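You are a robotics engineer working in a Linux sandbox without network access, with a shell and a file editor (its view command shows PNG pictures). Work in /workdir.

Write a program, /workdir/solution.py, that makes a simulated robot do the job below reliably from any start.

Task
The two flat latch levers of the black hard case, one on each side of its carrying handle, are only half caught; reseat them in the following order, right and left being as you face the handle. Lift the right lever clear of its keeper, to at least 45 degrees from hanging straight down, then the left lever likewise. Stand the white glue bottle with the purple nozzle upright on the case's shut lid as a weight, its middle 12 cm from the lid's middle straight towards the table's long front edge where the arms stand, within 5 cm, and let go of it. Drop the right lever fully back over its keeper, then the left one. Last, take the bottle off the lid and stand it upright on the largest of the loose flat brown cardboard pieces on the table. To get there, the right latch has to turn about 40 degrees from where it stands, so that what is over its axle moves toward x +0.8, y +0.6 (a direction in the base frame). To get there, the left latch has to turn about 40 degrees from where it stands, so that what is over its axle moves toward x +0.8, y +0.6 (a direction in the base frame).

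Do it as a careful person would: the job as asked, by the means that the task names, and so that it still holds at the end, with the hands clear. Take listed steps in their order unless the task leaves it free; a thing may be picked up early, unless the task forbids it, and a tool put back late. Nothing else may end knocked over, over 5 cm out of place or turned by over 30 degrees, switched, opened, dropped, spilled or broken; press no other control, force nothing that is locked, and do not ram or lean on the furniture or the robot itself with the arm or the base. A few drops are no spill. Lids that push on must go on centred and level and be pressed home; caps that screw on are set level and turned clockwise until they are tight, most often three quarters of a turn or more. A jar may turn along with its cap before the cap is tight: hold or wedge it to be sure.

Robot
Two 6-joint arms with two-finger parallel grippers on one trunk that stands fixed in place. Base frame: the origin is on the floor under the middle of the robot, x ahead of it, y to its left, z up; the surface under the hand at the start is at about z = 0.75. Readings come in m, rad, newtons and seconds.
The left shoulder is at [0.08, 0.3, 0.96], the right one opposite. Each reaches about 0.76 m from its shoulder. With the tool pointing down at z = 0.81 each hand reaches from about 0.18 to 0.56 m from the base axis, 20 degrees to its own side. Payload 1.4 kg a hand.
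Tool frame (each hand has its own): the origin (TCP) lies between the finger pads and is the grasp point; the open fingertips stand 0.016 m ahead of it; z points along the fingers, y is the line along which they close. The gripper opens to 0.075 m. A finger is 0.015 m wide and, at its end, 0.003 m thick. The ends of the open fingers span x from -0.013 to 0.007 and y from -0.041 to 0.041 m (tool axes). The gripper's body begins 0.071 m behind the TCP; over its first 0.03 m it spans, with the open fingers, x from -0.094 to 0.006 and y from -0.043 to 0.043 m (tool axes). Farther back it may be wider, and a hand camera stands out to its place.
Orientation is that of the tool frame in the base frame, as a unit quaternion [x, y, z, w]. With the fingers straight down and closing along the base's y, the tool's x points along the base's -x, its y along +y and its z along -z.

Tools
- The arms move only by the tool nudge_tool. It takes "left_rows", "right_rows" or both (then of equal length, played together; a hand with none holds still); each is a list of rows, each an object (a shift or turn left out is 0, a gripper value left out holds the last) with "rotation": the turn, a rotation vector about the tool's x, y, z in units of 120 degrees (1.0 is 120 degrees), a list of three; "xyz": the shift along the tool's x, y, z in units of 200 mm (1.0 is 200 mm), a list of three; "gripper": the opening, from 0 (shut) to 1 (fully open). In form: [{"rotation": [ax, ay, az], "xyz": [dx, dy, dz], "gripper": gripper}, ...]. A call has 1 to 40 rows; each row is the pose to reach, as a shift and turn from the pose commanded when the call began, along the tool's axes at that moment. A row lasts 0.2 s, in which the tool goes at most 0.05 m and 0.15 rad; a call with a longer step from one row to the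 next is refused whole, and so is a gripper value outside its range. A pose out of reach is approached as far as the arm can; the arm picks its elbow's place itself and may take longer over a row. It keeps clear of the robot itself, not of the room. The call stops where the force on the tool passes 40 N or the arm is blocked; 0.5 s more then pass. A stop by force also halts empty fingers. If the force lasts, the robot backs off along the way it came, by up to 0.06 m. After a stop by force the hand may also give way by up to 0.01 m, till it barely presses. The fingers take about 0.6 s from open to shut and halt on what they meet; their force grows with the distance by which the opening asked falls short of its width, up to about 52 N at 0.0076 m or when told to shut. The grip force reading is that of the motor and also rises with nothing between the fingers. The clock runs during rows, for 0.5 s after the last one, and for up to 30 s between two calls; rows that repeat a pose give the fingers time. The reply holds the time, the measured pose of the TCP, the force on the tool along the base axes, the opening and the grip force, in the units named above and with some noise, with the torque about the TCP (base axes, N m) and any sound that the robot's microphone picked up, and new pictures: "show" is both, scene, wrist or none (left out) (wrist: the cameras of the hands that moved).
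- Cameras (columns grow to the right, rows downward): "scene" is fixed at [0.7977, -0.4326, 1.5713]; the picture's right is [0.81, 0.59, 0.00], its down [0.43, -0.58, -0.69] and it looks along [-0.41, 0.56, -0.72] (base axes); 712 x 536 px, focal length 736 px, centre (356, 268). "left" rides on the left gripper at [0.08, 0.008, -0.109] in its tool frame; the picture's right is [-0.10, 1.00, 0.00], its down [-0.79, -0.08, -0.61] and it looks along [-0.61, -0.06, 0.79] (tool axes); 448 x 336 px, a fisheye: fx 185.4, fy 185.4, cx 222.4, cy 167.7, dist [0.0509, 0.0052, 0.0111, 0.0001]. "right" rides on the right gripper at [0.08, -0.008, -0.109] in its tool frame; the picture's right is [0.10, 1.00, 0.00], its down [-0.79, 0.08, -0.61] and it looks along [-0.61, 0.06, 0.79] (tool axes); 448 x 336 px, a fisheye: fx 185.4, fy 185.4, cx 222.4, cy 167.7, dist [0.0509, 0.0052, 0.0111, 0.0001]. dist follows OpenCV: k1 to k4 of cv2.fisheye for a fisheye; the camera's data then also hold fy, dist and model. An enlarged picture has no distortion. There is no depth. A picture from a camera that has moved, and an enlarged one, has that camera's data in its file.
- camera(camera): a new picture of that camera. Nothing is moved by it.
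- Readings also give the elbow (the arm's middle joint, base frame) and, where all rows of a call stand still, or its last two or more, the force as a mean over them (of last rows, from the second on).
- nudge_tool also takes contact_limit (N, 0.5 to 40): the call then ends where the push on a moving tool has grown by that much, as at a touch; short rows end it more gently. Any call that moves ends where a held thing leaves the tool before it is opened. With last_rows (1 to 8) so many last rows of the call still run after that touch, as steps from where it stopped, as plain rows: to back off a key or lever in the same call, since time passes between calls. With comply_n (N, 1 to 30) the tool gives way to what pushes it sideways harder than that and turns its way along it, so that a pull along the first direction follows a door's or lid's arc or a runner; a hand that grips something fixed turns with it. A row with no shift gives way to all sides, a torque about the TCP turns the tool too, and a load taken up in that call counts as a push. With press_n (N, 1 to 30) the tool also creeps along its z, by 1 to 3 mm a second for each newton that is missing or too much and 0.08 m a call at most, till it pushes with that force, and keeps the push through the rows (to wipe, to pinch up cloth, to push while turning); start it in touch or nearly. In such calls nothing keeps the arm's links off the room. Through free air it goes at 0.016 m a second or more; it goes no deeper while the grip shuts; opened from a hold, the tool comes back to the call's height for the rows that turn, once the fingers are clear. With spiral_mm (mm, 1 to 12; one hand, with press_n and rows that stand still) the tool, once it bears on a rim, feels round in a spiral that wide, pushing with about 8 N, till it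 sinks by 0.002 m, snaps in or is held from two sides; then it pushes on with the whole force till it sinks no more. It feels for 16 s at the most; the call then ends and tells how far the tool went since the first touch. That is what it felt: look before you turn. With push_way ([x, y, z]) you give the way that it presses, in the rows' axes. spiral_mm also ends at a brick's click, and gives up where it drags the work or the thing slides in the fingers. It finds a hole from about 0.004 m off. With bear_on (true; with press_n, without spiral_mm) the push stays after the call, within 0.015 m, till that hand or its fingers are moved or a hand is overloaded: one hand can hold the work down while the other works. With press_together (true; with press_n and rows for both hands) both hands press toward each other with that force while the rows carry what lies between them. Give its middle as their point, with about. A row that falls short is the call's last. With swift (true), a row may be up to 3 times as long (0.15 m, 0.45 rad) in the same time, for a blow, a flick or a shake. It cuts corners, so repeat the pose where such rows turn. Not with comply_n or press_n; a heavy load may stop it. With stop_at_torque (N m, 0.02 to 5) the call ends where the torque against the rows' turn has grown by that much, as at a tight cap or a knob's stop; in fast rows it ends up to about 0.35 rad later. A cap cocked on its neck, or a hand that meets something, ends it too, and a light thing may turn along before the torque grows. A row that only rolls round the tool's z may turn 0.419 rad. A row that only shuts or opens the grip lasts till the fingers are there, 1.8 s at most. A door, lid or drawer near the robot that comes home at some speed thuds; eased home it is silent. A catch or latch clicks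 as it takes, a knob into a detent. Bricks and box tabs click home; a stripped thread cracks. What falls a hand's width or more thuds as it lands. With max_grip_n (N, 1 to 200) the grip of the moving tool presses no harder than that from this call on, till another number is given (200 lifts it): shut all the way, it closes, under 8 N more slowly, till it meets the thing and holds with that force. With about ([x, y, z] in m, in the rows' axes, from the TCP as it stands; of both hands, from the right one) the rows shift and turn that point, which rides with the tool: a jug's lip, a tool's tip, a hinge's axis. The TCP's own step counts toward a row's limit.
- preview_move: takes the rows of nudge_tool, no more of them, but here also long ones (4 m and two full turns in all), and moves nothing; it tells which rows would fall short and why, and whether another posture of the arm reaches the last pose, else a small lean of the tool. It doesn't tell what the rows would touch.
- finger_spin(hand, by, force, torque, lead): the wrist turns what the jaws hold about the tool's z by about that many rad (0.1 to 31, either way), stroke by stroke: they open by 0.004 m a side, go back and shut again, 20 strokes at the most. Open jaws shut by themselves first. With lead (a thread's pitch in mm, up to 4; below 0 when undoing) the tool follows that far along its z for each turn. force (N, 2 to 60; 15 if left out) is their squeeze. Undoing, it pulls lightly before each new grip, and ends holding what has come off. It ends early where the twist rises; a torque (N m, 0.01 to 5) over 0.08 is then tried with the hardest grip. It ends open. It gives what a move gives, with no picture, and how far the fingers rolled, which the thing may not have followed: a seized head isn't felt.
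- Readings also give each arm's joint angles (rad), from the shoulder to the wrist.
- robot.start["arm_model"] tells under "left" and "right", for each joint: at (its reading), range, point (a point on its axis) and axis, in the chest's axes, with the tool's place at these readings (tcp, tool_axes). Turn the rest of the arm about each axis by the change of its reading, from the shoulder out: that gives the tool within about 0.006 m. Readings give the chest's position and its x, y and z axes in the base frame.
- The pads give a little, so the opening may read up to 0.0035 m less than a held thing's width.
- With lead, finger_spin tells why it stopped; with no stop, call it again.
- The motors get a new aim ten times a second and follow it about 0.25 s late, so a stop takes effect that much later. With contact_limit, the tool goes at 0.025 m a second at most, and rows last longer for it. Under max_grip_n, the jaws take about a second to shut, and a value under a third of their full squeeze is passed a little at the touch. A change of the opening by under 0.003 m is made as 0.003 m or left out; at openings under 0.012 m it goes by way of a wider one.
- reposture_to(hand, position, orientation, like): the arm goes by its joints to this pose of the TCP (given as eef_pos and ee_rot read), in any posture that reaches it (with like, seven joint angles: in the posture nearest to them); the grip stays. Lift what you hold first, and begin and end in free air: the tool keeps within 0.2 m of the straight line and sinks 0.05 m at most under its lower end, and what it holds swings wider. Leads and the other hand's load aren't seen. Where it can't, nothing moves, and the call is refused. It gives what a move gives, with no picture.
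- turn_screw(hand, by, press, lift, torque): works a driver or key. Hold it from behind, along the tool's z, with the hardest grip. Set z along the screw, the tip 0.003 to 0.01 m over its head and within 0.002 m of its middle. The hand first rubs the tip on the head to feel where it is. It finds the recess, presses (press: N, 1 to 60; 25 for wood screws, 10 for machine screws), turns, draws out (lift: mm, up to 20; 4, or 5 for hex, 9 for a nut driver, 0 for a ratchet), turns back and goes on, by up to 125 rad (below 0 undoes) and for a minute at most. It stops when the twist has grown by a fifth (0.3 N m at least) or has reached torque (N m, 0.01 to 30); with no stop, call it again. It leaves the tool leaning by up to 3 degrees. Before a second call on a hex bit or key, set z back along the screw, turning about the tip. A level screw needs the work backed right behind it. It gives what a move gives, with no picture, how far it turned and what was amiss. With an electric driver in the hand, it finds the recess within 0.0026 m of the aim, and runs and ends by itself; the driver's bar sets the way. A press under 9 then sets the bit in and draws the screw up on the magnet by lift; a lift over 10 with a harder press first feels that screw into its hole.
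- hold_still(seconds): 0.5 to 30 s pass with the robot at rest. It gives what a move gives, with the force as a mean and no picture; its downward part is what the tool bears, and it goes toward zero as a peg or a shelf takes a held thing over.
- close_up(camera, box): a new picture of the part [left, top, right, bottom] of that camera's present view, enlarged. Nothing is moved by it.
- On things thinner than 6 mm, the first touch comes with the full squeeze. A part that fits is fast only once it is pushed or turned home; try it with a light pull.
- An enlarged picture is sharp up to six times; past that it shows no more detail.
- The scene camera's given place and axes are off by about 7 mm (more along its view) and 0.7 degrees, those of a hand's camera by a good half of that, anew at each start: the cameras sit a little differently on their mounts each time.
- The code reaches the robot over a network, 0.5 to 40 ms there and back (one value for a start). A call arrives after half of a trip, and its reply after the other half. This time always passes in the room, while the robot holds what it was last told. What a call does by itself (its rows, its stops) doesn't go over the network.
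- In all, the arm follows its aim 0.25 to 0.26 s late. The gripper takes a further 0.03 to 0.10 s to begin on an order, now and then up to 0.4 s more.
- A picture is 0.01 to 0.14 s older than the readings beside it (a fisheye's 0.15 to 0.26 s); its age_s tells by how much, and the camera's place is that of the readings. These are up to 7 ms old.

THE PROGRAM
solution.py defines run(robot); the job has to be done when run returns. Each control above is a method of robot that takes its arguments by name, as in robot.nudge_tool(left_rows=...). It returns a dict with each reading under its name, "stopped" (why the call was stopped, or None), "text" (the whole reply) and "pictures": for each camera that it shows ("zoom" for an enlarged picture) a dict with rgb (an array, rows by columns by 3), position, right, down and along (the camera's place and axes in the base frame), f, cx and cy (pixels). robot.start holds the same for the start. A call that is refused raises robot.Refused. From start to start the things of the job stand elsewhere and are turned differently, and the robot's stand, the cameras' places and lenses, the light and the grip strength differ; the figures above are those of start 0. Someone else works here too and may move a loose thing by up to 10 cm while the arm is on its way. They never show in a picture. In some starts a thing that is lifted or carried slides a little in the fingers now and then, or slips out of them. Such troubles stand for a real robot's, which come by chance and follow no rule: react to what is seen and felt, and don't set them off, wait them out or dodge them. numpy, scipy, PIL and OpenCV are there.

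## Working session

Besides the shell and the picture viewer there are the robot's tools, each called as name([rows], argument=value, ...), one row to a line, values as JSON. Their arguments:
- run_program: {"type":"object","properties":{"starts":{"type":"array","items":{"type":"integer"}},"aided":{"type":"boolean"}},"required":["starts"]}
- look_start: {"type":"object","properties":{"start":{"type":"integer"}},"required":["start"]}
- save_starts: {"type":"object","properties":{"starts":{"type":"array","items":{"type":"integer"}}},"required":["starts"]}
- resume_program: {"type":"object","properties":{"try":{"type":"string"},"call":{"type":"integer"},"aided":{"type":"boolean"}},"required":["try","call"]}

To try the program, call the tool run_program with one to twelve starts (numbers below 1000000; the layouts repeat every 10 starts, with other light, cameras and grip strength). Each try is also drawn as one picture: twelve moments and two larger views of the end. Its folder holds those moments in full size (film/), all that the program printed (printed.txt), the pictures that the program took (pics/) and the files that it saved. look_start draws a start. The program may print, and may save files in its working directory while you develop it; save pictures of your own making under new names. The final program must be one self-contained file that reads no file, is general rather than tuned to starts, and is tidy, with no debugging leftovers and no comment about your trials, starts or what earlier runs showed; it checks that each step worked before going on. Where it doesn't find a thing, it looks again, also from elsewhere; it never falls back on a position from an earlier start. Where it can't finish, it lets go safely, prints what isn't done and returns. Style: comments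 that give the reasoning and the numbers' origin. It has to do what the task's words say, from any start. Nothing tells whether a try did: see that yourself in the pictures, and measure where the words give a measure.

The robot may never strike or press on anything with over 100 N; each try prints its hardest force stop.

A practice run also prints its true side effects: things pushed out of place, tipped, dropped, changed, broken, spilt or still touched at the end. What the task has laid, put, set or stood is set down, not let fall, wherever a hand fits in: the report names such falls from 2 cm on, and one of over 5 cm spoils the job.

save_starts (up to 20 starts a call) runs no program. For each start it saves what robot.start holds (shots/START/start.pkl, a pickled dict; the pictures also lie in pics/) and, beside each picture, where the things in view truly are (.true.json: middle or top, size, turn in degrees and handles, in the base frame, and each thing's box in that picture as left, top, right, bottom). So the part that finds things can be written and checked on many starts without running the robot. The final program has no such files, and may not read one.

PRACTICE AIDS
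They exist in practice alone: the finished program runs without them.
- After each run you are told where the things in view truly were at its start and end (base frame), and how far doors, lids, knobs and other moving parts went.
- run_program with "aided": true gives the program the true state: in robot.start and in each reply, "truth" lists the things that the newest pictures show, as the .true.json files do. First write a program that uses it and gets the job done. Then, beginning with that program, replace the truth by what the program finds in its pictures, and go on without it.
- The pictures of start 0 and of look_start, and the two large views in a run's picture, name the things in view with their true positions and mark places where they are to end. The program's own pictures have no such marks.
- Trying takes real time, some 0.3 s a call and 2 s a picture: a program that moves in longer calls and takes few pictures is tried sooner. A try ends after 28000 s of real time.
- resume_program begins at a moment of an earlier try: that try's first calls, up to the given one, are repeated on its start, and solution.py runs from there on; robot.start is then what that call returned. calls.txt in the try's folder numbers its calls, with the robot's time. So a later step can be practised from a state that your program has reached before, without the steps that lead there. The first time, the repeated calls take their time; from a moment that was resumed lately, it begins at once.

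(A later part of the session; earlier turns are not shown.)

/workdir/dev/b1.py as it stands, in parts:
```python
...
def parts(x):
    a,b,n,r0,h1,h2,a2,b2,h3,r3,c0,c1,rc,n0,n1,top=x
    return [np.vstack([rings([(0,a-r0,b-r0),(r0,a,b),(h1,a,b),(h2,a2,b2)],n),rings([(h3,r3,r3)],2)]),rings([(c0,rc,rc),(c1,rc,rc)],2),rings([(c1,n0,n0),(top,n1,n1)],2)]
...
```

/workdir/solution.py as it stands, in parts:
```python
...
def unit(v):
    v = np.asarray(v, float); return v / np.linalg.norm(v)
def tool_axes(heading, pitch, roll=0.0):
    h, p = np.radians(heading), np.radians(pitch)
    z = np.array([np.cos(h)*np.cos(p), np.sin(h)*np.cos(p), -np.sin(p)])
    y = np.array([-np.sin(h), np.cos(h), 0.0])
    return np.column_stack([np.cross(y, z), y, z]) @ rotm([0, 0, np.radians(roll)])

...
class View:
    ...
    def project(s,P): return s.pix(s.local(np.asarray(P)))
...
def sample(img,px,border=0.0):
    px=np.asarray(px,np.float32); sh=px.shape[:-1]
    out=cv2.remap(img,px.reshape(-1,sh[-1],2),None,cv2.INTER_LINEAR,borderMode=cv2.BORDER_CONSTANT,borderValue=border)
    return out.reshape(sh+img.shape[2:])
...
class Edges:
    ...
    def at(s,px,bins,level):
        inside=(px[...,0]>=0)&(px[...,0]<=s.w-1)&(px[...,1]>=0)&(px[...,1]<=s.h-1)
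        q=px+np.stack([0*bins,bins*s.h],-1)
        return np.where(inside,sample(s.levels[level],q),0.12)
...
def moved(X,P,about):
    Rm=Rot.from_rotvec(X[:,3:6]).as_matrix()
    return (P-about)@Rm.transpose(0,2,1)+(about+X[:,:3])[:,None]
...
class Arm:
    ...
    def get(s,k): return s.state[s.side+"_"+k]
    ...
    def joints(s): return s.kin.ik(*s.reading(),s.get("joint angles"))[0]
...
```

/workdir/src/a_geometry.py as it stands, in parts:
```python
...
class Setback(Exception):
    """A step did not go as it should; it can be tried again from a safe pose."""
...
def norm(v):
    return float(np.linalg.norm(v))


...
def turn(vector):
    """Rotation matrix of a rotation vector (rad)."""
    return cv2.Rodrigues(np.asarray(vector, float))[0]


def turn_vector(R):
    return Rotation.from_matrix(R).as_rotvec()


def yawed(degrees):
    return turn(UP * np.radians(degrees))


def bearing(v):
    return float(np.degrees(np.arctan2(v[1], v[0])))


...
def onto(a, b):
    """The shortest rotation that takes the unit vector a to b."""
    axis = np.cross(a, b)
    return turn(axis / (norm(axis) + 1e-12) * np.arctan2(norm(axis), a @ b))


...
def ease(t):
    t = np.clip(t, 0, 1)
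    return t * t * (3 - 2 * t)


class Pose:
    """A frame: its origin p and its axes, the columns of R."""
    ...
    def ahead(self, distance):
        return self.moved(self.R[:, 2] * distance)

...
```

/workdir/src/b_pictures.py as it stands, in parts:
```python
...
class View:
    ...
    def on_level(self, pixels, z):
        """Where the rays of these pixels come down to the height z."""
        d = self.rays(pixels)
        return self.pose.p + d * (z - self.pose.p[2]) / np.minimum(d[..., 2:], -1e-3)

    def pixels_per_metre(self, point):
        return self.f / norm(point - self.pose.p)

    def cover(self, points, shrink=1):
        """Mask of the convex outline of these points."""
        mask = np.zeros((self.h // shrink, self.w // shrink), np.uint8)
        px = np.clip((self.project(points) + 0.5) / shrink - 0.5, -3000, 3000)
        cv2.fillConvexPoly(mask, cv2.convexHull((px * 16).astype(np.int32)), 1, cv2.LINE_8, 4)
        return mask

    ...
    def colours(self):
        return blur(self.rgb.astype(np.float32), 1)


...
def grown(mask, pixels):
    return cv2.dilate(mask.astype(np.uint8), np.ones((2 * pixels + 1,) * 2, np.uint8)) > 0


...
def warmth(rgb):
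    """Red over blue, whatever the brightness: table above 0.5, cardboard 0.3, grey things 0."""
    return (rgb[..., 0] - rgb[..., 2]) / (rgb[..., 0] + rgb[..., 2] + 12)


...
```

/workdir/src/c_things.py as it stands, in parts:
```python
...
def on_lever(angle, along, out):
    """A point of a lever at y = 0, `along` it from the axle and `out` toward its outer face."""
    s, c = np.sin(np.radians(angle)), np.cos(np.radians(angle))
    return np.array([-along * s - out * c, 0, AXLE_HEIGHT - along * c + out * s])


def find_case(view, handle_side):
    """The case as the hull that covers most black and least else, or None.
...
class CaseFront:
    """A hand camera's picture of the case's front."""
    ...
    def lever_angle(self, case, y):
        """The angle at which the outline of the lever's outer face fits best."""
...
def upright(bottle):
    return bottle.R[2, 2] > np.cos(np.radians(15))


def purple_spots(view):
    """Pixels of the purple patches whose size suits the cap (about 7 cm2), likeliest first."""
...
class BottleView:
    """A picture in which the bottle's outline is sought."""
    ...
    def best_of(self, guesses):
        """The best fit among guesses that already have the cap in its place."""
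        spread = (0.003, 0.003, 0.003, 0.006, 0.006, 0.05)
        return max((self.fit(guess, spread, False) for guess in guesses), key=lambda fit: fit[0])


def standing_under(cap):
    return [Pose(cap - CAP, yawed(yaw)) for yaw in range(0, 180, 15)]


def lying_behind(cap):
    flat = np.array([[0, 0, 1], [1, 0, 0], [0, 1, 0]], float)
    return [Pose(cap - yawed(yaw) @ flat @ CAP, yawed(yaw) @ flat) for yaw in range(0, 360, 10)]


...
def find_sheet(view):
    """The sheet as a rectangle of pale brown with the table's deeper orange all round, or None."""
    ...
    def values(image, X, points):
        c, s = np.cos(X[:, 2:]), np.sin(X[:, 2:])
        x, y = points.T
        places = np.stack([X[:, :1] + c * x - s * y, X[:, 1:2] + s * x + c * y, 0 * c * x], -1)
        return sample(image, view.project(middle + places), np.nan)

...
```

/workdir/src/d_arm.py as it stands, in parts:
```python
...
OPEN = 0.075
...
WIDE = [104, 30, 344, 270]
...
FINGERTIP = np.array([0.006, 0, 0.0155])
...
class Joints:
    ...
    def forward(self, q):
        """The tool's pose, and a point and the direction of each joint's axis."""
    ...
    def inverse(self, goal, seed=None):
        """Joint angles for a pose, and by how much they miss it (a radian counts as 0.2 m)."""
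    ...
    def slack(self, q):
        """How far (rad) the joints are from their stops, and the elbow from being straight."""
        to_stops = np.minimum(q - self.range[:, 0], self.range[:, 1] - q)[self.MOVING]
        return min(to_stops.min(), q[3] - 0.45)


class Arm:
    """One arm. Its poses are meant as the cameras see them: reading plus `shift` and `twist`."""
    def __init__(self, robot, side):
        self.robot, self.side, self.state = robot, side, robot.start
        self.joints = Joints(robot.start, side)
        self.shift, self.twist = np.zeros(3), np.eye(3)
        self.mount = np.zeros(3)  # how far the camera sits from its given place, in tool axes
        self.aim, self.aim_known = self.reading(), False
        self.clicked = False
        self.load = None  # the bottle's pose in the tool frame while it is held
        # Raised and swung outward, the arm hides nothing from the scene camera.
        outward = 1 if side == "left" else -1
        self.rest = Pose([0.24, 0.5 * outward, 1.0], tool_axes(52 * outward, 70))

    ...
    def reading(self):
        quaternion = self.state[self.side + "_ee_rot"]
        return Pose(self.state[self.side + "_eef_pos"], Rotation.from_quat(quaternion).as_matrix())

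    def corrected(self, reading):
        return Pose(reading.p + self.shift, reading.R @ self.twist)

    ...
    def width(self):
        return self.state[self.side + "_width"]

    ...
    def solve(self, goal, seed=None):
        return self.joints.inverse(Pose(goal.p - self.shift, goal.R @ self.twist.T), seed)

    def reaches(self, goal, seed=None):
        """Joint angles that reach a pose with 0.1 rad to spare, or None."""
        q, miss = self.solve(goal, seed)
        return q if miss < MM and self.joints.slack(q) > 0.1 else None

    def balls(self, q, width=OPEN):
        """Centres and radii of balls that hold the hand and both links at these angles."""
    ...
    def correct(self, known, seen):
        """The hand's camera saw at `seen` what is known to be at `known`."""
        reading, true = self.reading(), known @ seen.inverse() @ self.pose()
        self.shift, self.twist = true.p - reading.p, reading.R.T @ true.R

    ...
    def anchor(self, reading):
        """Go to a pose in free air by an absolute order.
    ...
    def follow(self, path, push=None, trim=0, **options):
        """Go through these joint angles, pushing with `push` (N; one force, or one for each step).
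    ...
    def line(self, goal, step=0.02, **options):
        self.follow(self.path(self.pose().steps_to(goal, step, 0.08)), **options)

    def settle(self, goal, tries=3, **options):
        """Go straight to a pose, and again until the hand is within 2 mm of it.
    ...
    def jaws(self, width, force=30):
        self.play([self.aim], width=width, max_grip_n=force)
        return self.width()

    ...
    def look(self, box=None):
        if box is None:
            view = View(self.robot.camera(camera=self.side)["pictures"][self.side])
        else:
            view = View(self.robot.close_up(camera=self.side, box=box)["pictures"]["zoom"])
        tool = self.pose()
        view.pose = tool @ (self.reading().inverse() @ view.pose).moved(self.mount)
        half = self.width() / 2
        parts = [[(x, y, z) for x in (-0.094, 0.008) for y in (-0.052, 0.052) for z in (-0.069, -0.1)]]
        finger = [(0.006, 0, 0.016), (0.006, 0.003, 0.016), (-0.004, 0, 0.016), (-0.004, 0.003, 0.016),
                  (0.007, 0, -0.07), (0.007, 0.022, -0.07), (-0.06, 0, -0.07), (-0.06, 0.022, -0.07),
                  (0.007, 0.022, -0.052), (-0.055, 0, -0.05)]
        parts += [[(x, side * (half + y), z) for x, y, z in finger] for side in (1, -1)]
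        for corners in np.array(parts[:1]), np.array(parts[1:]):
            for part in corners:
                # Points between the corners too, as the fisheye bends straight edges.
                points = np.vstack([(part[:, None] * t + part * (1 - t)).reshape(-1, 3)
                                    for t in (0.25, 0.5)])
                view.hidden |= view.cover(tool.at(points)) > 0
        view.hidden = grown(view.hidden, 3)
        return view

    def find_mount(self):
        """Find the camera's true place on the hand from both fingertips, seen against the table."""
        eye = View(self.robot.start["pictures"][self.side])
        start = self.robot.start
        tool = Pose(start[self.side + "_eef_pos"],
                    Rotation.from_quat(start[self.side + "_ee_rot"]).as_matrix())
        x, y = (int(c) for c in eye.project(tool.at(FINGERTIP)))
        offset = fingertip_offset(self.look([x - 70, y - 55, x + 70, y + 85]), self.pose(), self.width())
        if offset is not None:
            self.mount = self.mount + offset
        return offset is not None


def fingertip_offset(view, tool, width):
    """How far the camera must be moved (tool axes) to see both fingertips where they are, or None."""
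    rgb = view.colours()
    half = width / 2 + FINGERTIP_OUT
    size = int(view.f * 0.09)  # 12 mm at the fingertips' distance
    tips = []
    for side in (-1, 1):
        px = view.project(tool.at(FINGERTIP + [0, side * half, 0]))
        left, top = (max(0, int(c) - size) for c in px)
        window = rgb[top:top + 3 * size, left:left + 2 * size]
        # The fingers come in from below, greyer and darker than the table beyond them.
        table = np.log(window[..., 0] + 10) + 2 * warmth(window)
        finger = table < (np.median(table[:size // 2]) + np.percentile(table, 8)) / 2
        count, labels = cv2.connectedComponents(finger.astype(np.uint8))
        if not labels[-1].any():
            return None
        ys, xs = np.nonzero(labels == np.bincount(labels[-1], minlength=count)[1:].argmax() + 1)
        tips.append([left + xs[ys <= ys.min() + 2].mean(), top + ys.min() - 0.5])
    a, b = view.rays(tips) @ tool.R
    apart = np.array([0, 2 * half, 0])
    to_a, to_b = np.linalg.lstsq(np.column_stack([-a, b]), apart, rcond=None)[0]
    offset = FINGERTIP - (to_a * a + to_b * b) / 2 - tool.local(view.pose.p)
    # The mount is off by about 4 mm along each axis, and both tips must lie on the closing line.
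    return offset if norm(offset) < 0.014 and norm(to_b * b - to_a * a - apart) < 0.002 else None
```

View /workdir/view/a.png

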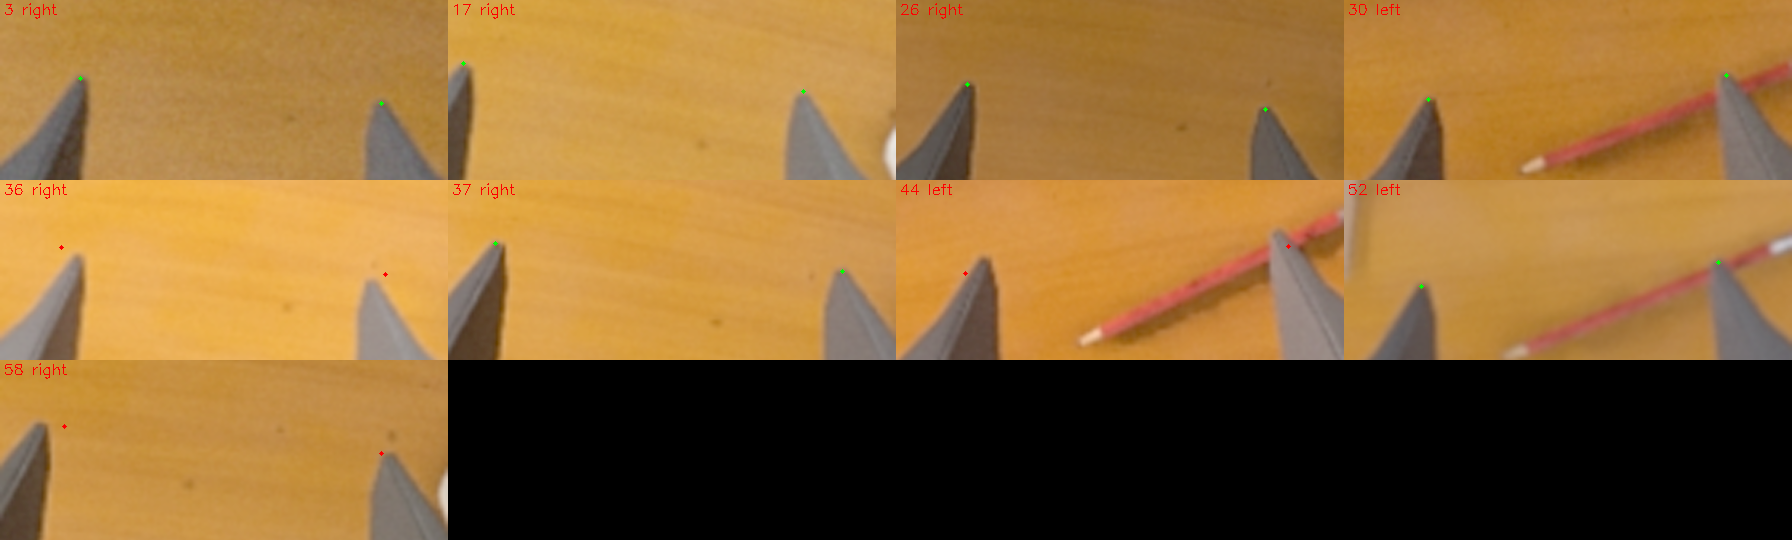

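```bash
cd /workdir/src; python3 - <<'E'
s=open('d_arm.py').read()
s=s.replace("""    # The mount is off by about 4 mm along each axis, and both tips must lie on the closing line.
    return offset if norm(offset) < 0.014 and""","""    # A mount is off by about 4 mm, and more along its view; both tips lie on the closing line.
    return offset if norm(offset) < 0.022 and""")
s=s.replace("size = int(view.f * 0.09)  # 12 mm at","size = int(view.f * 0.1)  # 14 mm at")
old=s[s.index("    def find_mount(self):"):s.index("def fingertip_offset")]
s=s.replace(old,'''    def find_mount(self):
        """Find the camera's true place on the hand from both fingertips, seen against the table."""
        offset = fingertip_offset(self.look(self.fingertip_box), self.pose(), self.width())
        if offset is not None:
            self.mount = self.mount + offset
        return offset is not None


''')
s=s.replace("""        self.clicked = False
""","""        x, y = (int(c) for c in View(robot.start["pictures"][side]).project(self.aim.at(FINGERTIP)))
        self.fingertip_box = [x - 80, y - 60, x + 80, y + 100]
        self.clicked = False
""")
s=s.replace("""        for corners in np.array(parts[:1]), np.array(parts[1:]):
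            for part in corners:
                # Points between the corners too, as the fisheye bends straight edges.
                points = np.vstack([(part[:, None] * t + part * (1 - t)).reshape(-1, 3)
                                    for t in (0.25, 0.5)])
                view.hidden |= view.cover(tool.at(points)) > 0
""","""        for part in map(np.array, parts):
            # Points between the corners too, as the fisheye bends straight edges.
            points = np.vstack([(part[:, None] * t + part * (1 - t)).reshape(-1, 3) for t in (0.25, 0.5)])
            view.hidden |= view.cover(tool.at(points)) > 0
""")
open('d_arm.py','w').write(s)
E
cat > e_job.py <<'E'
# ---------------------------------------------------------------- the job

# The task has a lever's top move toward x +0.8, y +0.6 as it opens, which is into the case.
INTO_CASE = bearing([0.8, 0.6])
RAISED = 45  # the least angle that the task asks of a lifted lever
# Points of the tool: where the pads pinch a lever, and the middle of the shut fingertips.
PAD = np.array([-0.002, 0, 0.012])
NOSE = np.array([-0.002, 0, 0.016])
# Where the pads stand to look at a lever, from the foot of its axle: safe when the case's place
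# is still 3 cm off, and near enough to keep the camera's stalk short of the bottle.
FIRST_LOOK = np.array([-0.085, 0, 0.125])
LOOK = np.array([-0.07, 0, 0.12])
# The bottle is taken 75 mm up, a little over its centre of mass and 24 mm under its shoulders,
# and 6 mm past the TCP, where the pads are broader. The hand stands off from there to look.
GRIP_HEIGHT, GRIP_DEPTH, STAND_OFF = 0.075, 0.006, 0.095
CRUISE = TABLE + 0.25  # an empty hand and its camera pass over all that stands on the table
ROOM = 0.03  # kept between an arm and anything it passes


class Job:
    def __init__(self, robot):
        self.robot = robot
        self.arms = {side: Arm(robot, side) for side in ("right", "left")}
        self.case = self.bottle = self.sheet = self.scene = None
        self.into_case = INTO_CASE
        self.sighted = False  # whether a hand's camera has confirmed the case's front

    # -- the scene camera

    def scene_view(self, box=None):
        if box is None:
            view = View(self.robot.camera(camera="scene")["pictures"]["scene"])
        else:
            view = View(self.robot.close_up(camera="scene", box=box)["pictures"]["zoom"])
        covered = np.zeros((view.h, view.w), np.uint8)
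        for arm in self.arms.values():
            for centre, radius in zip(*arm.balls(arm.angles(), arm.width())):
                if view.pose.local(centre)[2] > 0.1:
                    x, y = np.clip(view.project(centre), -1e4, 1e4)
                    size = (radius + 0.008) * view.pixels_per_metre(centre)
                    cv2.circle(covered, (int(x), int(y)), int(size), 1, -1)
        view.hidden = covered > 0
        return view

    def survey(self):
        """Look at everything again, since loose things may have been moved.

        What the robot itself hides stays where it was last seen; what is in view but not
        found counts as lost.
        """
        view = self.scene = self.scene_view()
        if self.case is None:
            self.case = find_case(view, self.into_case)
        held = [arm.pose() @ arm.load for arm in self.arms.values() if arm.load]
        if self.case and not held:
            self.bottle = self.find_bottle(view)
        bottle = held[0] if held else self.bottle
        if bottle:
            view.hidden |= grown(view.cover(bottle.at(np.vstack(BOTTLE_PARTS))), 4)
        case = find_case(view, self.into_case)
        # The hands are corrected to the case as first seen, so small differences are left alone.
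        if case and (self.case is None or norm(case.p - self.case.p) > 0.025):
            self.case = case
        sheet = find_sheet(view)
        if sheet or not (self.sheet and self.mostly_hidden(view, self.sheet.p, 0.05)):
            self.sheet = sheet

    @staticmethod
    def mostly_hidden(view, point, radius):
        ring = point + radius * np.array([yawed(a)[:, 0] for a in range(0, 360, 45)] + [0 * UP])
        return sample(view.hidden.astype(np.float32), view.project(ring), 1.0).mean() > 0.3

    def surface_under(self, point):
        x, y, _ = self.case.local(point)
        if 0.007 < x < 0.336 and abs(y) < 0.177:
            return LID_TOP
        if self.sheet and (np.abs(self.sheet.local(point)[:2]) < SHEET).all():
            return SHEET_TOP
        return TABLE

    def find_bottle(self, view):
        """The bottle, standing or lying on the table or the lid, or None."""
        spots, known = purple_spots(view), self.bottle
        if known:
            near = 0.005 * view.pixels_per_metre(known.p)
            if upright(known) and any(norm(px - view.project(known.at(CAP))) < near for px in spots):
                return known
        best = (0, None)
        for px in spots:
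            guesses = []
            for level in (TABLE, LID_TOP):
                guesses += [guess for guess in standing_under(view.on_level(px, level + CAP[2]))
                            + lying_behind(view.on_level(px, level + BOTTLE_THICKNESS / 2))
                            if abs(self.surface_under(guess.at([0, 0, 0.06])) - level) < 0.01]
            if guesses:
                box = view.box(guesses[0].at(CAP), 0.19)
                fit = BottleView(view.part(box, 460 / (box[2] - box[0]))).best_of(guesses)
                best = max(best, fit, key=lambda fit: fit[0])
            if best[0] > 0.85:
                break
        if best[0] > 0.6:
            # The plain picture leaves its turn some 10 degrees open; a close-up tells it to 3.
            bottle = best[1]
            close = self.scene_view(view.box(bottle.at([0, 0, 0.088]), 0.11))
            close = BottleView(close.part([0, 0, close.w, close.h], 0.5))
            guesses = standing_under(bottle.at(CAP)) if upright(bottle) else [bottle]
            quality, bottle = close.best_of(guesses)
            if quality > 0.7:
                return self.on_its_foot(bottle, view) if upright(bottle) else bottle
        return known if known and self.mostly_hidden(view, known.at(CAP), 0.015) else None

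    def on_its_foot(self, bottle, view):
        """The camera judges distance poorly, so the bottle is put on its surface along the ray."""
        foot = self.surface_under(bottle.p)
        cap = view.on_level(view.project(bottle.at(CAP)), foot + CAP[2])
        return Pose(cap - CAP, yawed(bearing(bottle.R[:, 0])))

    def need(self, name):
        """The case, bottle or sheet; if it is not known, it is sought again with the arms away."""
        for _ in range(2):
            if getattr(self, name) is None and not any(arm.load for arm in self.arms.values()):
                for arm in self.arms.values():
                    self.park(arm)
                self.survey()
        if getattr(self, name) is None:
            raise Setback(f"the {name} is not to be seen")
        return getattr(self, name)

    # -- keeping clear

    def room_to_bottle(self, arm, q, bottle):
        centres, radii = arm.balls(q)
        apart = np.linalg.norm(centres[:, None] - bottle.at(BOTTLE_BALLS[:, :3]), axis=2)
        return (apart - radii[:, None] - BOTTLE_BALLS[:, 3]).min()

    def room_to_case(self, centres, radii):
        if self.case is None:
            return 1.0
        local = self.case.local(centres)
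        return min((np.linalg.norm(local - np.clip(local, *box), axis=1) - radii).min()
                   for box in CASE_BOXES)

    def room(self, arm, q, mind_bottle=True):
        """The least distance of the arm and its load from the table, the case and the bottle."""
        centres, radii = arm.balls(q)
        rooms = [(centres[:, 2] - radii).min() - TABLE, self.room_to_case(centres, radii)]
        if arm.load:
            load = arm.corrected(arm.joints.forward(q)[0]) @ arm.load
            rooms.append(self.room_to_case(load.at(BOTTLE_BALLS[:, :3]), BOTTLE_BALLS[:, 3]))
        elif self.bottle and mind_bottle:
            rooms.append(self.room_to_bottle(arm, q, self.bottle))
        return min(rooms)

    def travel(self, arm, goal):
        """Up, round the shoulder and down to a pose, no higher than it takes to keep clear."""
        start, shoulder = arm.pose(), arm.joints.points[0]
        ends = [(bearing(p.p - shoulder), norm((p.p - shoulder)[:2])) for p in (start, goal)]
        (a0, r0), (a1, r1) = ends
        R0 = yawed(-a0) @ start.R
        swing = turn_vector(yawed(-a1) @ goal.R @ R0.T)
        lowest = max(start.p[2], goal.p[2], 0 if arm.load else CRUISE)
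        ways = []
        for rise, inward in ((0, 0), (0.04, 0), (0.08, 0), (0.08, 0.08), (0.14, 0), (0.14, 0.08), (0.2, 0.1)):
            top, poses = lowest + rise, []
            for t in np.linspace(0, 1, 31)[1:]:
                s = ease((t - 0.2) / 0.6)
                around = yawed(a0 + (a1 - a0) * s)
                p = shoulder + around[:, 0] * (r0 + (r1 - r0) * s - inward * np.sin(np.pi * s))
                p[2] = top - (top - start.p[2]) * (1 - ease(t / 0.3)) - (top - goal.p[2]) * ease(t / 0.3 - 7 / 3)
                poses.append(Pose(p, around @ turn(swing * s) @ R0))
            path = arm.path(poses)
            rooms = [self.room(arm, q) for q in path]
            short = min(ROOM, rooms[0] - 0.003, rooms[-1] - 0.003) - min(rooms)
            ways.append((short, path))
            if short <= 0:
                break
        short, path = min(ways, key=lambda way: way[0])
        if short > 0.015:
            raise Setback(f"the {arm.side} arm has no clear way")
        # Even steps with a soft start and stop, of about 30 mm or 0.09 rad; less with a load.
        path = np.array([arm.angles()] + path)
        places = np.array([arm.joints.forward(q)[0].p for q in path])
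        steps = np.maximum(np.linalg.norm(np.diff(places, axis=0), axis=1) / 0.03,
                           np.abs(np.diff(path, axis=0)).max(1) / 0.09)
        run = np.r_[0, np.cumsum(steps + 1e-6)]
        marks = run[-1] * ease(np.linspace(0, 1, int(run[-1] * (1.6 if arm.load else 1.1)) + 3)[1:])
        arm.follow(np.column_stack([np.interp(marks, run, column) for column in path.T]))

    def park(self, arm):
        if norm(arm.reading().p - arm.rest.p) > 0.03:
            self.travel(arm, arm.corrected(arm.rest))
        if not arm.aim_known:
            arm.anchor(arm.rest)

    def other(self, arm):
        return self.arms["left" if arm.side == "right" else "right"]

    # -- the levers

    def lever_hand(self, arm, y):
        """For a place on the case's front, the function that puts a point of the tool there.

        The hand faces the front squarely and dips as far as its reach allows, up to 30 degrees,
        which lifts the wrist and the camera off the table.
        """
        case = self.need("case")
        for pitch in range(30, 5, -3):
            R = case.R @ tool_axes(0, pitch)

            def hand(place, point=PAD, R=R):
                return Pose(case.at(np.asarray(place) + [0, y, 0]) - R @ point, R)

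            if arm.reaches(hand([0.005, 0, 0.095])) is not None:
                return hand
        raise Setback(f"the case is out of the {arm.side} arm's reach")

    def lever_postures(self, arm):
        hand = self.lever_hand(arm, LEVER_Y[arm.side])
        places = (LOOK + [0, 0, 0.06], LOOK, (-0.04, 0, 0.095), (-0.02, 0, 0.095), (0, 0, 0.15))
        return [arm.solve(hand(place))[0] for place in places]

    def bottle_in_way(self, arm):
        return self.bottle and min(self.room_to_bottle(arm, q, self.bottle)
                                   for q in self.lever_postures(arm)) < 0.02

    def sight_case(self, arm, y, reach=0.018, twist=0.06):
        """Correct the hand by its view of the case's front; gives that view, aligned to the case."""
        front = CaseFront(arm.look(WIDE))
        fits = []
        for seed in range(4):
            fits.append(front.fit(self.case, y, reach * (1 + seed / 3), twist, seed))
            if fits[-1][1] > 0.6:
                break
        seen, quality = max(fits, key=lambda fit: fit[1])
        if quality < 0.48:
            raise Setback(f"the {arm.side} hand does not make out the case's front")
        arm.correct(self.case, seen)
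        return front.lever_angle(seen, y)

    def meet_case(self):
        """Make sure by a hand's camera which side has the handle, and learn the scene camera's error."""
        self.need("case")
        options = []
        for side, y in (("left", 0.1163), ("left", 0.05), ("right", -0.1163), ("left", 0.16)):
            arm = self.arms[side]
            hand = self.lever_hand(arm, y)
            room = self.room(arm, arm.solve(hand(FIRST_LOOK))[0])
            options.append((min(room, 0.05), -len(options), arm, y, hand))
        _, _, arm, y, hand = max(options)
        self.park(self.other(arm))
        self.travel(arm, hand(FIRST_LOOK))
        self.sight_case(arm, y, 0.022)
        self.other(arm).shift = arm.shift.copy()
        self.sighted = True

    def face_lever(self, arm):
        """Bring the open hand before its lever; gives the placing function and the lever's angle."""
        y = LEVER_Y[arm.side]
        self.park(self.other(arm))
        self.survey()
        for _ in range(3):
            self.need("bottle")
            if self.bottle_in_way(arm):
                self.clear_way()
                self.park(self.other(arm))
            hand = self.lever_hand(arm, y)
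            case = self.case
            self.travel(arm, hand([LOOK[0], 0, CRUISE - TABLE]))
            self.survey()
            if self.case is case and self.bottle and not self.bottle_in_way(arm):
                arm.line(hand(LOOK))
                return hand, self.sight_case(arm, y)
        raise Setback(f"the way to the {arm.side} lever is not clear")

    def lift_lever(self, side):
        arm, y = self.arms[side], LEVER_Y[side]
        hand, angle = self.face_lever(arm)

        def grip(angle):
            # 8 mm from the lever's tip, in the middle of its thickness
            return on_lever(angle, 0.039, 0.0054)

        for attempt in range(3):
            # A front view tells small angles poorly. There the keeper holds the lever, and if
            # the pads find nothing, it must hang deeper.
            angle = angle if 30 < angle < RAISED + 5 else HALF_CAUGHT - 5 * attempt
            # 50 mm leaves 11 mm on each side of the lever and passes outside the ribs beside it.
            arm.settle(hand(grip(angle) - [0.018, 0, 0]), width=0.05)
            self.sight_case(arm, y, 0.005, 0.02)
            arm.settle(hand(grip(angle)), tries=2, step=0.006)
            # A light pinch lets the lever turn between the pads.
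            felt = None
            if abs(arm.jaws(0, 6) - LEVER_WIDTH) < 0.004:
                felt = self.raise_pinched(arm, angle, grip)
            arm.line(arm.pose())
            arm.jaws(0.045)
            arm.line(hand(LOOK))
            arm.jaws(OPEN)
            angle = self.sight_case(arm, y, 0.008, 0.03)
            if felt and min(felt, angle) >= RAISED + 3:
                return
        raise Setback(f"the {side} lever did not come up")

    def raise_pinched(self, arm, angle, grip):
        """Take the pinched lever along its arc to about 60 degrees; gives the angle felt."""
        begin, C = arm.pose(), self.case.R
        axle = begin.p - C @ (grip(angle) - AXLE_HEIGHT * UP)
        for force in (2, 3, 4, 5, 6):
            angles = np.linspace(angle, min(angle + 22, 63), 5)[1:]
            poses = [Pose(axle + C @ (grip(a) - AXLE_HEIGHT * UP), begin.R) for a in angles]
            arm.follow(arm.path(poses), [force * C @ unit(grip(a + 1) - grip(a - 1)) for a in angles])
            if abs(arm.width() - LEVER_WIDTH) > 0.004:
                return None
            x, _, z = C.T @ (arm.pose().p - axle)
            angle = bearing([-z, -x]) - bearing([0.039, 0.0054])
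            if angle > 56:
                break
        return angle

    def shut_lever(self, side):
        arm, y = self.arms[side], LEVER_Y[side]
        hand, _ = self.face_lever(arm)
        C = self.case.R

        def nose(place):
            return hand(place, NOSE)

        arm.clicked = False
        arm.jaws(0, 20)
        # Over the raised lever, then down along the arc of its face, 36 mm from the axle.
        arm.line(nose([-0.06, 0, 0.15]))
        arm.settle(nose([-0.034, 0, 0.142]), tries=2)
        arm.follow(arm.path([nose(on_lever(a, 0.036, 0.009)) for a in np.linspace(75, 10, 12)]))
        home = nose(on_lever(0, 0.036, 0.010))
        arm.line(home, push=C @ [2, 0, -1])
        # While the lid stands a hair open, the lever stops on its keeper at 7 degrees, and a
        # harder push on its face only slides the case. A press on its top end lowers the lid
        # and tips the lever home.
        for x in (-0.002, -0.005, 0.001, -0.008):
            if arm.clicked:
                break
            arm.follow(arm.path([nose([-0.028, 0, z]) for z in (0.1, 0.115, 0.13, 0.145, 0.152)]))
            arm.settle(nose([x, 0, 0.152]), tries=2, step=0.01)
            for force in (4, 6, 9):
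                if not arm.clicked:
                    arm.line(nose([x, 0, 0.141]), push=-force * UP)
            arm.line(nose([x, 0, 0.156]))
            arm.follow(arm.path([nose([-0.028, 0, z]) for z in (0.152, 0.135, 0.115, 0.096)]))
            arm.line(home, step=0.008, push=C @ [3, 0, -1])
        arm.line(hand(LOOK))
        arm.jaws(OPEN)
        if self.sight_case(arm, y, 0.008, 0.03) > 24 or not arm.clicked:
            raise Setback(f"the {side} lever did not click home")

    # -- the bottle

    def grasp_poses(self, bottle, off, pitch):
        R = tool_axes(bearing(bottle.R[:, 0]) + off, pitch)
        grasp = Pose(bottle.p + GRIP_HEIGHT * UP + GRIP_DEPTH * unit(R[:, 2] * [1, 1, 0]), R)
        return grasp, grasp.ahead(-STAND_OFF)

    def posture_cost(self, arm, poses):
        """How awkward it is to take these poses in turn, or None if that cannot be done."""
        q, cost = None, 0
        for pose in poses:
            q = arm.reaches(pose, q)
            room = -1 if q is None else self.room(arm, q, mind_bottle=False)
            if room < 0.012:
                return None
            cost = max(cost, 0.5 * abs(q[5] - np.pi / 2) + 40 * max(0, ROOM - room)
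                       + 2 * max(0, 0.35 - arm.joints.slack(q)))
        return cost

    def plan_grasp(self, arm, bottle):
        """The grasp across the bottle's narrow side and its stand-off pose, or None.

        Up to 30 degrees askew the oval still fits between the pads. A dip of 30 degrees keeps the
        camera off the table and the gripper's body off the nozzle, and reaches the lid.
        """
        options = []
        for off in (0, 10, -10, 20, -20, 30, -30):
            for end in (0, 180):
                for pitch in (30, 22):
                    poses = self.grasp_poses(bottle, end + off, pitch)
                    cost = self.posture_cost(arm, poses)
                    if cost is not None:
                        options.append((cost + (off / 25) ** 2 + 0.04 * (30 - pitch), poses))
                        break
        return min(options, key=lambda option: option[0])[1] if options else None

    def sight_bottle(self, arm, box, reach):
        view = BottleView(arm.look(box))
        quality, seen = view.fit(self.bottle, (reach, reach, 0.008, 0.05, 0.05, 0.1))
        quality, seen = max((quality, seen), view.fit(seen, (0.006, 0.006, 0.004, 0.02, 0.02, 0.1)),
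                            key=lambda fit: fit[0])
        if quality < 0.65:
            raise Setback("the hand does not see the bottle where it was")
        # Seen from its narrow side the bottle's turn hardly shows, so only its lean is used.
        arm.correct(self.bottle, Pose(seen.p, onto(UP, seen.R[:, 2]) @ self.bottle.R))

    def take_bottle(self, arm):
        self.park(self.other(arm))
        for _ in range(4):
            bottle = self.need("bottle")
            poses = self.plan_grasp(arm, bottle)
            if poses is None:
                raise Setback(f"the {arm.side} hand has no grasp on the bottle")
            grasp, stand_off = poses
            self.travel(arm, Pose(np.r_[stand_off.p[:2], max(CRUISE, stand_off.p[2])], grasp.R))
            self.survey()
            if self.bottle and norm(self.bottle.p - bottle.p) < 0.012:
                break
        else:
            raise Setback("the bottle does not stay in its place")
        arm.line(stand_off)
        self.sight_bottle(arm, WIDE, 0.018)
        arm.line(grasp.ahead(-0.055), step=0.012)
        self.sight_bottle(arm, None, 0.006)
        arm.settle(grasp, tries=2, step=0.012)
        # Askew, the pads stop at up to 52 mm.
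        if not 0.036 < arm.jaws(0, 30) < 0.056:
            raise Setback("the fingers did not close on the bottle")
        arm.load = arm.pose().inverse() @ self.bottle
        arm.line(arm.pose().moved(0.03 * UP), step=0.008)
        self.check_load(arm)

    def check_load(self, arm):
        if arm.width() < 0.02:
            raise Setback("the bottle slipped out of the fingers")

    def plan_put(self, arm, foot, suits=lambda bottle: True):
        """The hand's pose that stands the held bottle on `foot`, turned as suits the arm best."""
        options = []
        for yaw in range(0, 360, 10):
            hand = Pose(foot, yawed(yaw)) @ arm.load.inverse()
            if abs((bearing(hand.R[:, 2]) - bearing(foot - arm.joints.points[0]) + 180) % 360 - 180) < 90:
                load, arm.load = arm.load, None
                cost = self.posture_cost(arm, (hand.moved(0.04 * UP), hand, hand.ahead(-STAND_OFF)))
                arm.load = load
                if cost is not None:
                    options.append((cost, hand))
        for _, hand in sorted(options, key=lambda option: option[0]):
            if suits(hand @ arm.load):
                return hand
        raise Setback(f"the {arm.side} hand cannot stand the bottle there")

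    def put_bottle(self, arm, target, suits=lambda bottle: True):
        """Stand the held bottle on the place that target() gives, asked anew on arrival."""
        for _ in range(3):
            foot = target()
            hand = self.plan_put(arm, foot, suits)
            self.travel(arm, hand.moved(0.04 * UP))
            self.check_load(arm)
            self.survey()
            if norm(target() - foot) < 0.015:
                break
        # The hand's lean changes with the arm's posture, and the bottle may have shifted in it.
        held = arm.pose() @ arm.load
        close = self.scene_view(self.scene.box(held.at([0, 0, 0.088]), 0.12))
        close.hidden[:] = False
        quality, seen = BottleView(close.part([0, 0, close.w, close.h], 0.5)).fit(
            held, (0.01, 0.01, 0.006, 0.06, 0.06, 0.15))
        if quality > 0.75:
            level = onto(seen.R[:, 2], UP)
            hand = Pose(foot + level @ (arm.pose().p - seen.p), level @ arm.pose().R)
            arm.load = arm.pose().inverse() @ seen
            arm.line(hand.moved(0.025 * UP), step=0.008)
        self.set_down(arm, hand)

    def set_down(self, arm, hand):
        """Lower the bottle until its surface bears it, let go and draw the hand back."""
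        arm.line(hand.moved(-0.002 * UP), step=0.005)
        for depth in (0.006, 0.014, 0.022, 0.03, 0.04):
            before = arm.pose().p[2]
            arm.line(hand.moved(-depth * UP), step=0.004, push=0 * UP)
            if before - arm.pose().p[2] < 0.003:
                break
        self.check_load(arm)
        arm.line(arm.pose(), push=0 * UP)
        stood = arm.pose() @ arm.load
        self.bottle = Pose(np.r_[stood.p[:2], self.surface_under(stood.p)], yawed(bearing(stood.R[:, 0])))
        arm.load = None
        arm.jaws(OPEN)
        arm.line(arm.pose().ahead(-STAND_OFF), step=0.012)

    def free_spot(self):
        """The nearest bare place of the table where the bottle is out of both hands' way."""
        view = self.scene
        rgb = view.colours()
        bare = (warmth(rgb) > 0.45) | (rgb[..., 0] > 245)
        bare |= grown(view.cover(self.bottle.at(np.vstack(BOTTLE_PARTS))), 4)
        postures = [(arm, q) for arm in self.arms.values() for q in self.lever_postures(arm)]
        disc = np.array([r * yawed(a)[:, 0] for a in range(0, 360, 20) for r in (0.015, 0.03, 0.045)])
        spots = [np.array([x, y, TABLE]) for x in np.arange(0.26, 0.6, 0.015)
                 for y in np.arange(-0.3, 0.4, 0.015)]
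        for spot in sorted(spots, key=lambda spot: norm(spot - self.bottle.p)):
            stands = [Pose(spot, yawed(yaw)) for yaw in (0, 90)]
            if (sample(bare.astype(np.float32), view.project(spot + disc)).mean() > 0.95
                    and not (self.sheet and (np.abs(self.sheet.local(spot)[:2]) < SHEET + 0.045).all())
                    and self.room_to_case(spot[None], 0) > 0.12
                    and norm(spot[:2] - self.arms["left"].joints.points[0][:2]) < 0.6
                    and all(self.room_to_bottle(arm, q, stand) > 0.045
                            for arm, q in postures for stand in stands)):
                return spot
        raise Setback("there is no free place for the bottle")

    def clear_way(self):
        """Stand the bottle where it is in no hand's way and the left hand can take it."""
        if self.bottle.p[2] > SHEET_TOP + 0.05:
            return self.stand_on_lid(tolerance=0)
        left = self.arms["left"]
        arm = left if self.plan_grasp(left, self.bottle) else self.arms["right"]
        spot = self.free_spot()
        self.take_bottle(arm)
        self.put_bottle(arm, lambda: spot, lambda bottle: arm is left or self.plan_grasp(left, bottle))
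        self.park(arm)
        self.survey()

    def stand_bottle(self, target, stands_well):
        arm = self.arms["left"]
        self.park(self.other(arm))
        self.survey()
        for _ in range(3):
            target()
            if not upright(self.need("bottle")):
                raise Setback("the bottle has fallen over")
            if not self.plan_grasp(arm, self.bottle):
                self.clear_way()
            self.take_bottle(arm)
            self.put_bottle(arm, target)
            self.park(arm)
            self.bottle = None
            if upright(self.need("bottle")) and stands_well(self.bottle.p):
                return
        raise Setback("the bottle does not stand where it should")

    def stand_on_lid(self, tolerance=0.03):
        def target():
            # The arms stand at the table's front edge and face it, so that way is the base's -x.
            return np.r_[self.need("case").at(LID_MIDDLE)[:2] - [0.12, 0], LID_TOP]

        self.stand_bottle(target, lambda foot: norm(foot - target()) < 0.03)

    def stand_on_sheet(self):
        def stands_well(foot):
            return foot[2] < LID_TOP - 0.05 and (np.abs(self.need("sheet").local(foot)[:2]) < SHEET - 0.03).all()

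        self.stand_bottle(lambda: self.need("sheet").p, stands_well)

    # -- the whole

    def get_ready(self):
        """Calibrate the hands' cameras, take the arms out of the scene camera's view and look."""
        for arm in self.arms.values():
            found = arm.find_mount()
            arm.anchor(arm.rest)
            if not (found or arm.find_mount()):
                print(f"The {arm.side} camera's place could not be checked; the given one is used.")
        self.survey()

    def withdraw(self):
        """After a setback: let go safely, draw both hands back and look afresh."""
        for arm in self.arms.values():
            if norm(arm.reading().p - arm.rest.p) < 0.03:
                continue
            if arm.load and arm.width() > 0.02:
                held = arm.pose() @ arm.load
                self.set_down(arm, arm.pose().moved((self.surface_under(held.p) - held.p[2]) * UP))
            else:
                arm.load = None
                arm.line(arm.pose().ahead(-0.05) if arm.width() < 0.02 else arm.pose())
                arm.jaws(OPEN)
                arm.line(arm.pose().ahead(-0.04))
            self.bottle = None
            self.survey()
            self.park(arm)
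        self.survey()

    def do(self):
        steps = [
            ("get the arms ready", self.get_ready),
            ("find the case's front", self.meet_case),
            ("lift the right lever", lambda: self.lift_lever("right")),
            ("lift the left lever", lambda: self.lift_lever("left")),
            ("stand the bottle on the lid", self.stand_on_lid),
            ("drop the right lever", lambda: self.shut_lever("right")),
            ("drop the left lever", lambda: self.shut_lever("left")),
            ("stand the bottle on the cardboard", self.stand_on_sheet)]
        for number, (name, step) in enumerate(steps):
            for _ in range(4):
                try:
                    step()
                    break
                except (Setback, self.robot.Refused) as why:
                    print(f"Setback in '{name}': {why}")
                    try:
                        self.withdraw()
                    except (Setback, self.robot.Refused) as why:
                        print(f"Setback while drawing back: {why}")
            else:
                print("Not done: " + "; ".join(name for name, _ in steps[number:]))
                return
        print("The job is done.")


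def run(robot):
    Job(robot).do()
E
cat > ../dev/hook.py <<'E'


# ---- dev hook
import pickle, sys, traceback
np.set_printoptions(precision=1, suppress=True, linewidth=220)
LOG = []; OUT = []
def say(*a): OUT.append(' '.join(str(x) for x in a))
class Rec:
    def __init__(s, r): s.r = r; s.start = r.start; s.Refused = r.Refused; s.T = {}; s.last = None; s.time = 0; s.n = 0
    def __getattr__(s, k):
        def f(**kw):
            o = getattr(s.r, k)(**kw); s.n += 1; s.time = o.get('time', s.time)
            if o.get('truth'):
                s.T.update({x['name']: x for x in o['truth']}); T = s.T; b = T.get('glue bottle', {})
                m = ([T[n]['now'] for n in ('right latch', 'left latch', 'case lid') if n in T], b.get('centre'), b.get('yaw'), b.get('tilt'), T.get('cardboard sheet', {}).get('centre'), T.get('case lid', {}).get('centre'))
                if m != s.last: say('      TRUTH', *m); s.last = m
            return o
        return f
def wrap(cls, name, after):
    f = getattr(cls, name)
    def g(self, *a, **k):
        r = None
        try:
            r = f(self, *a, **k); return r
        finally: after(self, r, *a, **k)
    setattr(cls, name, g)
def enter(cls, name):
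    f = getattr(cls, name)
    def g(self, *a, **k):
        say('>>', name, *[getattr(x, 'side', x) for x in a if isinstance(x, (str, Arm))], 't', R_[0].time, 'call', R_[0].n); return f(self, *a, **k)
    setattr(cls, name, g)
R_ = [None]
def local(p): return J_[0].case.local(p) * 1e3 if J_[0].case else p
J_ = [None]
def _play(s, r, aims, **k):
    st = s.state; g = lambda n: st[s.side + '_' + n]
    extra = [l for l in st['text'].split('\n') if l and not l.startswith(('left_', 'right_', 'time', 'chest')) and 'allow a turn' not in l]
    say(' ', s.side[0], '#%d' % R_[0].n, 't', st['time'], 'p', np.round(s.pose().p * 1e3), 'nose', local(s.pose().at(NOSE)), 'lag', (s.reading().p - s.aim.p) * 1e3, 'F', g('ft_force'), 'w', g('width'), g('gripper_force'), st['stopped'] or '', extra or '')
wrap(Arm, 'play', _play)
def keep(v, side, **k):
    LOG.append(dict(side=side, time=R_[0].time, rgb=v.rgb, p=v.pose.p, R=v.pose.R, f=v.f, centre=v.centre, dist=v.dist, hidden=np.packbits(v.hidden), truth=dict(R_[0].T), **k))
wrap(Arm, 'look', lambda s, v, *a, **k: v and keep(v, s.side, tool=(s.pose().p, s.pose().R), width=s.width()))
wrap(Job, 'scene_view', lambda s, v, *a, **k: v and keep(v, 'scene'))
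wrap(Arm, 'correct', lambda s, r, *a: say('   bias', s.side, s.shift * 1e3, np.degrees(turn_vector(s.twist))))
wrap(Arm, 'find_mount', lambda s, r: say('   mount', s.side, r, s.mount * 1e3))
def _ffit(s, r, guess, y, *a):
    say('   [%d] front %.2f' % (len(LOG) - 1, r[1]), (r[0].at([0, y, .09]) - guess.at([0, y, .09])) * 1e3); LOG[-1].setdefault('fronts', []).append(((guess.p, guess.R), (r[0].p, r[0].R), r[1], y))
wrap(CaseFront, 'fit', _ffit)
wrap(CaseFront, 'lever_angle', lambda s, r, *a: say('   lever', r))
def _bfit(s, r, guess, spread, thorough=True):
    if thorough: say('   [%d] bottle %.2f' % (len(LOG) - 1, r[0]), (r[1].p - guess.p) * 1e3, 'lean', np.degrees(r[1].R[:2, 2])); LOG[-1].setdefault('bottles', []).append(((guess.p, guess.R), (r[1].p, r[1].R), r[0]))
wrap(BottleView, 'fit', _bfit)
wrap(BottleView, 'best_of', lambda s, r, g: say('   [%d] best_of %.2f' % (len(LOG) - 1, r[0]), r[1].p * 1e3, 'up %.1f' % r[1].R[2, 2]))
fmt = lambda P: P and '%s %d' % (np.round(P.p * 1e3), bearing(P.R[:, 0]))
wrap(Job, 'survey', lambda s, r: say('   survey case', fmt(s.case), 'bottle', fmt(s.bottle), 'sheet', fmt(s.sheet)))
wrap(Job, 'raise_pinched', lambda s, r, *a: say('   felt', r and round(r, 1)))
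for n in ('meet_case', 'lift_lever', 'shut_lever', 'take_bottle', 'put_bottle', 'set_down', 'clear_way', 'stand_bottle', 'withdraw'): enter(Job, n)
_print = print
def print(*a): say('!!', *a); _print(*a)
def run(robot):
    R_[0] = Rec(robot); J_[0] = Job(R_[0])
    try: MAIN(J_[0])
    finally:
        open('trace.txt', 'w').write('\n'.join(OUT) + '\n'); pickle.dump(LOG, open('log.pkl', 'wb'))
MAIN = Job.do
E
cat > ../dev/mk.sh <<'E'
#!/bin/sh
cd /workdir; cat src/[a-e]_*.py "$@" > solution.py; python3 -m pyflakes solution.py 2>/dev/null; python3 -c "exec(open('/workdir/solution.py').read())"
E
chmod +x ../dev/mk.sh; ../dev/mk.sh dev/hook.py; wc -l ../solution.py
```

```text
1555 ../solution.py
```

run_program(starts=[3], aided=true)

```text
start 3: the program ran to its end; ended at 201 s after 125 calls; force stops 0; side effects: glue bottle was let fall 4 cm into its place; picture: runs/014_start3/film.png
truly, at the start (base frame, m): right latch middle [0.686, -0.058, 0.86], turned to 19.6 degrees (shut 0.0, open 70.0); left latch middle [0.553, 0.132, 0.86], turned to 19.6 degrees (shut 0.0, open 70.0); glue bottle middle [0.466, -0.081, 0.837], turned 88.0 degrees; case lid middle [0.769, 0.142, 0.898], turned to 0.4 degrees (shut 0.0, open 112.0); cardboard sheet middle [0.407, 0.131, 0.751], turned -1.0 degrees; pencil middle [0.48, 0.34, 0.754], turned -70.0 degrees; cardboard offcut middle [0.471, 0.521, 0.751], turned -130.0 degrees; pen pot middle [0.61, 0.46, 0.799], turned -90.0 degrees; cardboard offcut middle [0.391, 0.619, 0.751], turned -65.0 degrees; carrying handle middle [0.627, 0.042, 0.793], turned to 0.0 degrees (shut 0.0, open 90.0); wooden ball middle [0.724, -0.192, 0.778], turned -90.0 degrees; eraser middle [0.515, 0.635, 0.756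], turned -105.0 degrees; mug middle [0.63, 0.62, 0.797], turned 40.0 degrees; case computer middle [0.771, 0.143, 0.806], turned -55.0 degrees; wooden ball middle [0.805, -0.407, 0.86], turned 89.0 degrees; craft stick middle [0.495, -0.7, 0.751], turned -78.0 degrees
truly, at the end (base frame, m): right latch middle [0.679, -0.063, 0.87], turned to 54.0 degrees (shut 0.0, open 70.0); left latch middle [0.545, 0.126, 0.873], turned to 60.5 degrees (shut 0.0, open 70.0); glue bottle middle [0.438, -0.037, 0.837], turned 102.0 degrees; case lid middle [0.769, 0.142, 0.898], turned to 0.4 degrees (shut 0.0, open 112.0); cardboard sheet middle [0.407, 0.131, 0.751], turned -1.0 degrees; cardboard offcut middle [0.391, 0.619, 0.751], turned -65.0 degrees; cardboard offcut middle [0.471, 0.521, 0.751], turned -130.0 degrees; pencil middle [0.48, 0.34, 0.754], turned -70.0 degrees; eraser middle [0.515, 0.635, 0.756], turned -105.0 degrees; craft stick middle [0.495, -0.7, 0.751], turned -78.0 degrees; pen pot middle [0.61, 0.46, 0.799], turned -90.0 degrees; mug middle [0.63, 0.62, 0.797], turned 40.0 degrees
truly, parts that move: right latch turns from 0 (shut) to 70 (open) degrees: 19.6 at the start, 19.6 to 54.1 on the way, 54 at the end; left latch turns from 0 (shut) to 70 (open) degrees: 19.6 at the start, 18.8 to 60.5 on the way, 60.5 at the end; case lid turns from 0 (shut) to 112 (open) degrees: 0.4 at the start, 0.4 to 0.5 on the way, 0.4 at the end; carrying handle turns from 0 (shut) to 90 (open) degrees: 0 at the start, 0 to 0 on the way, 0 at the end
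Setback in 'stand the bottle on the lid': the left arm was stopped: stopped in row 5 (left hand): the held thing left the tool; the commanded pose is now the measured one
Setback in 'stand the bottle on the lid': the left arm was stopped: stopped in row 7 (left hand): the held thing left the tool; the commanded pose is now the measured one
Setback in 'stand the bottle on the lid': the left hand cannot stand the bottle there
Setback in 'stand the bottle on the lid': the left hand cannot stand the bottle there
Not done: stand the bottle on the lid; drop the right lever; drop the left lever; stand the bottle on the cardboard
```

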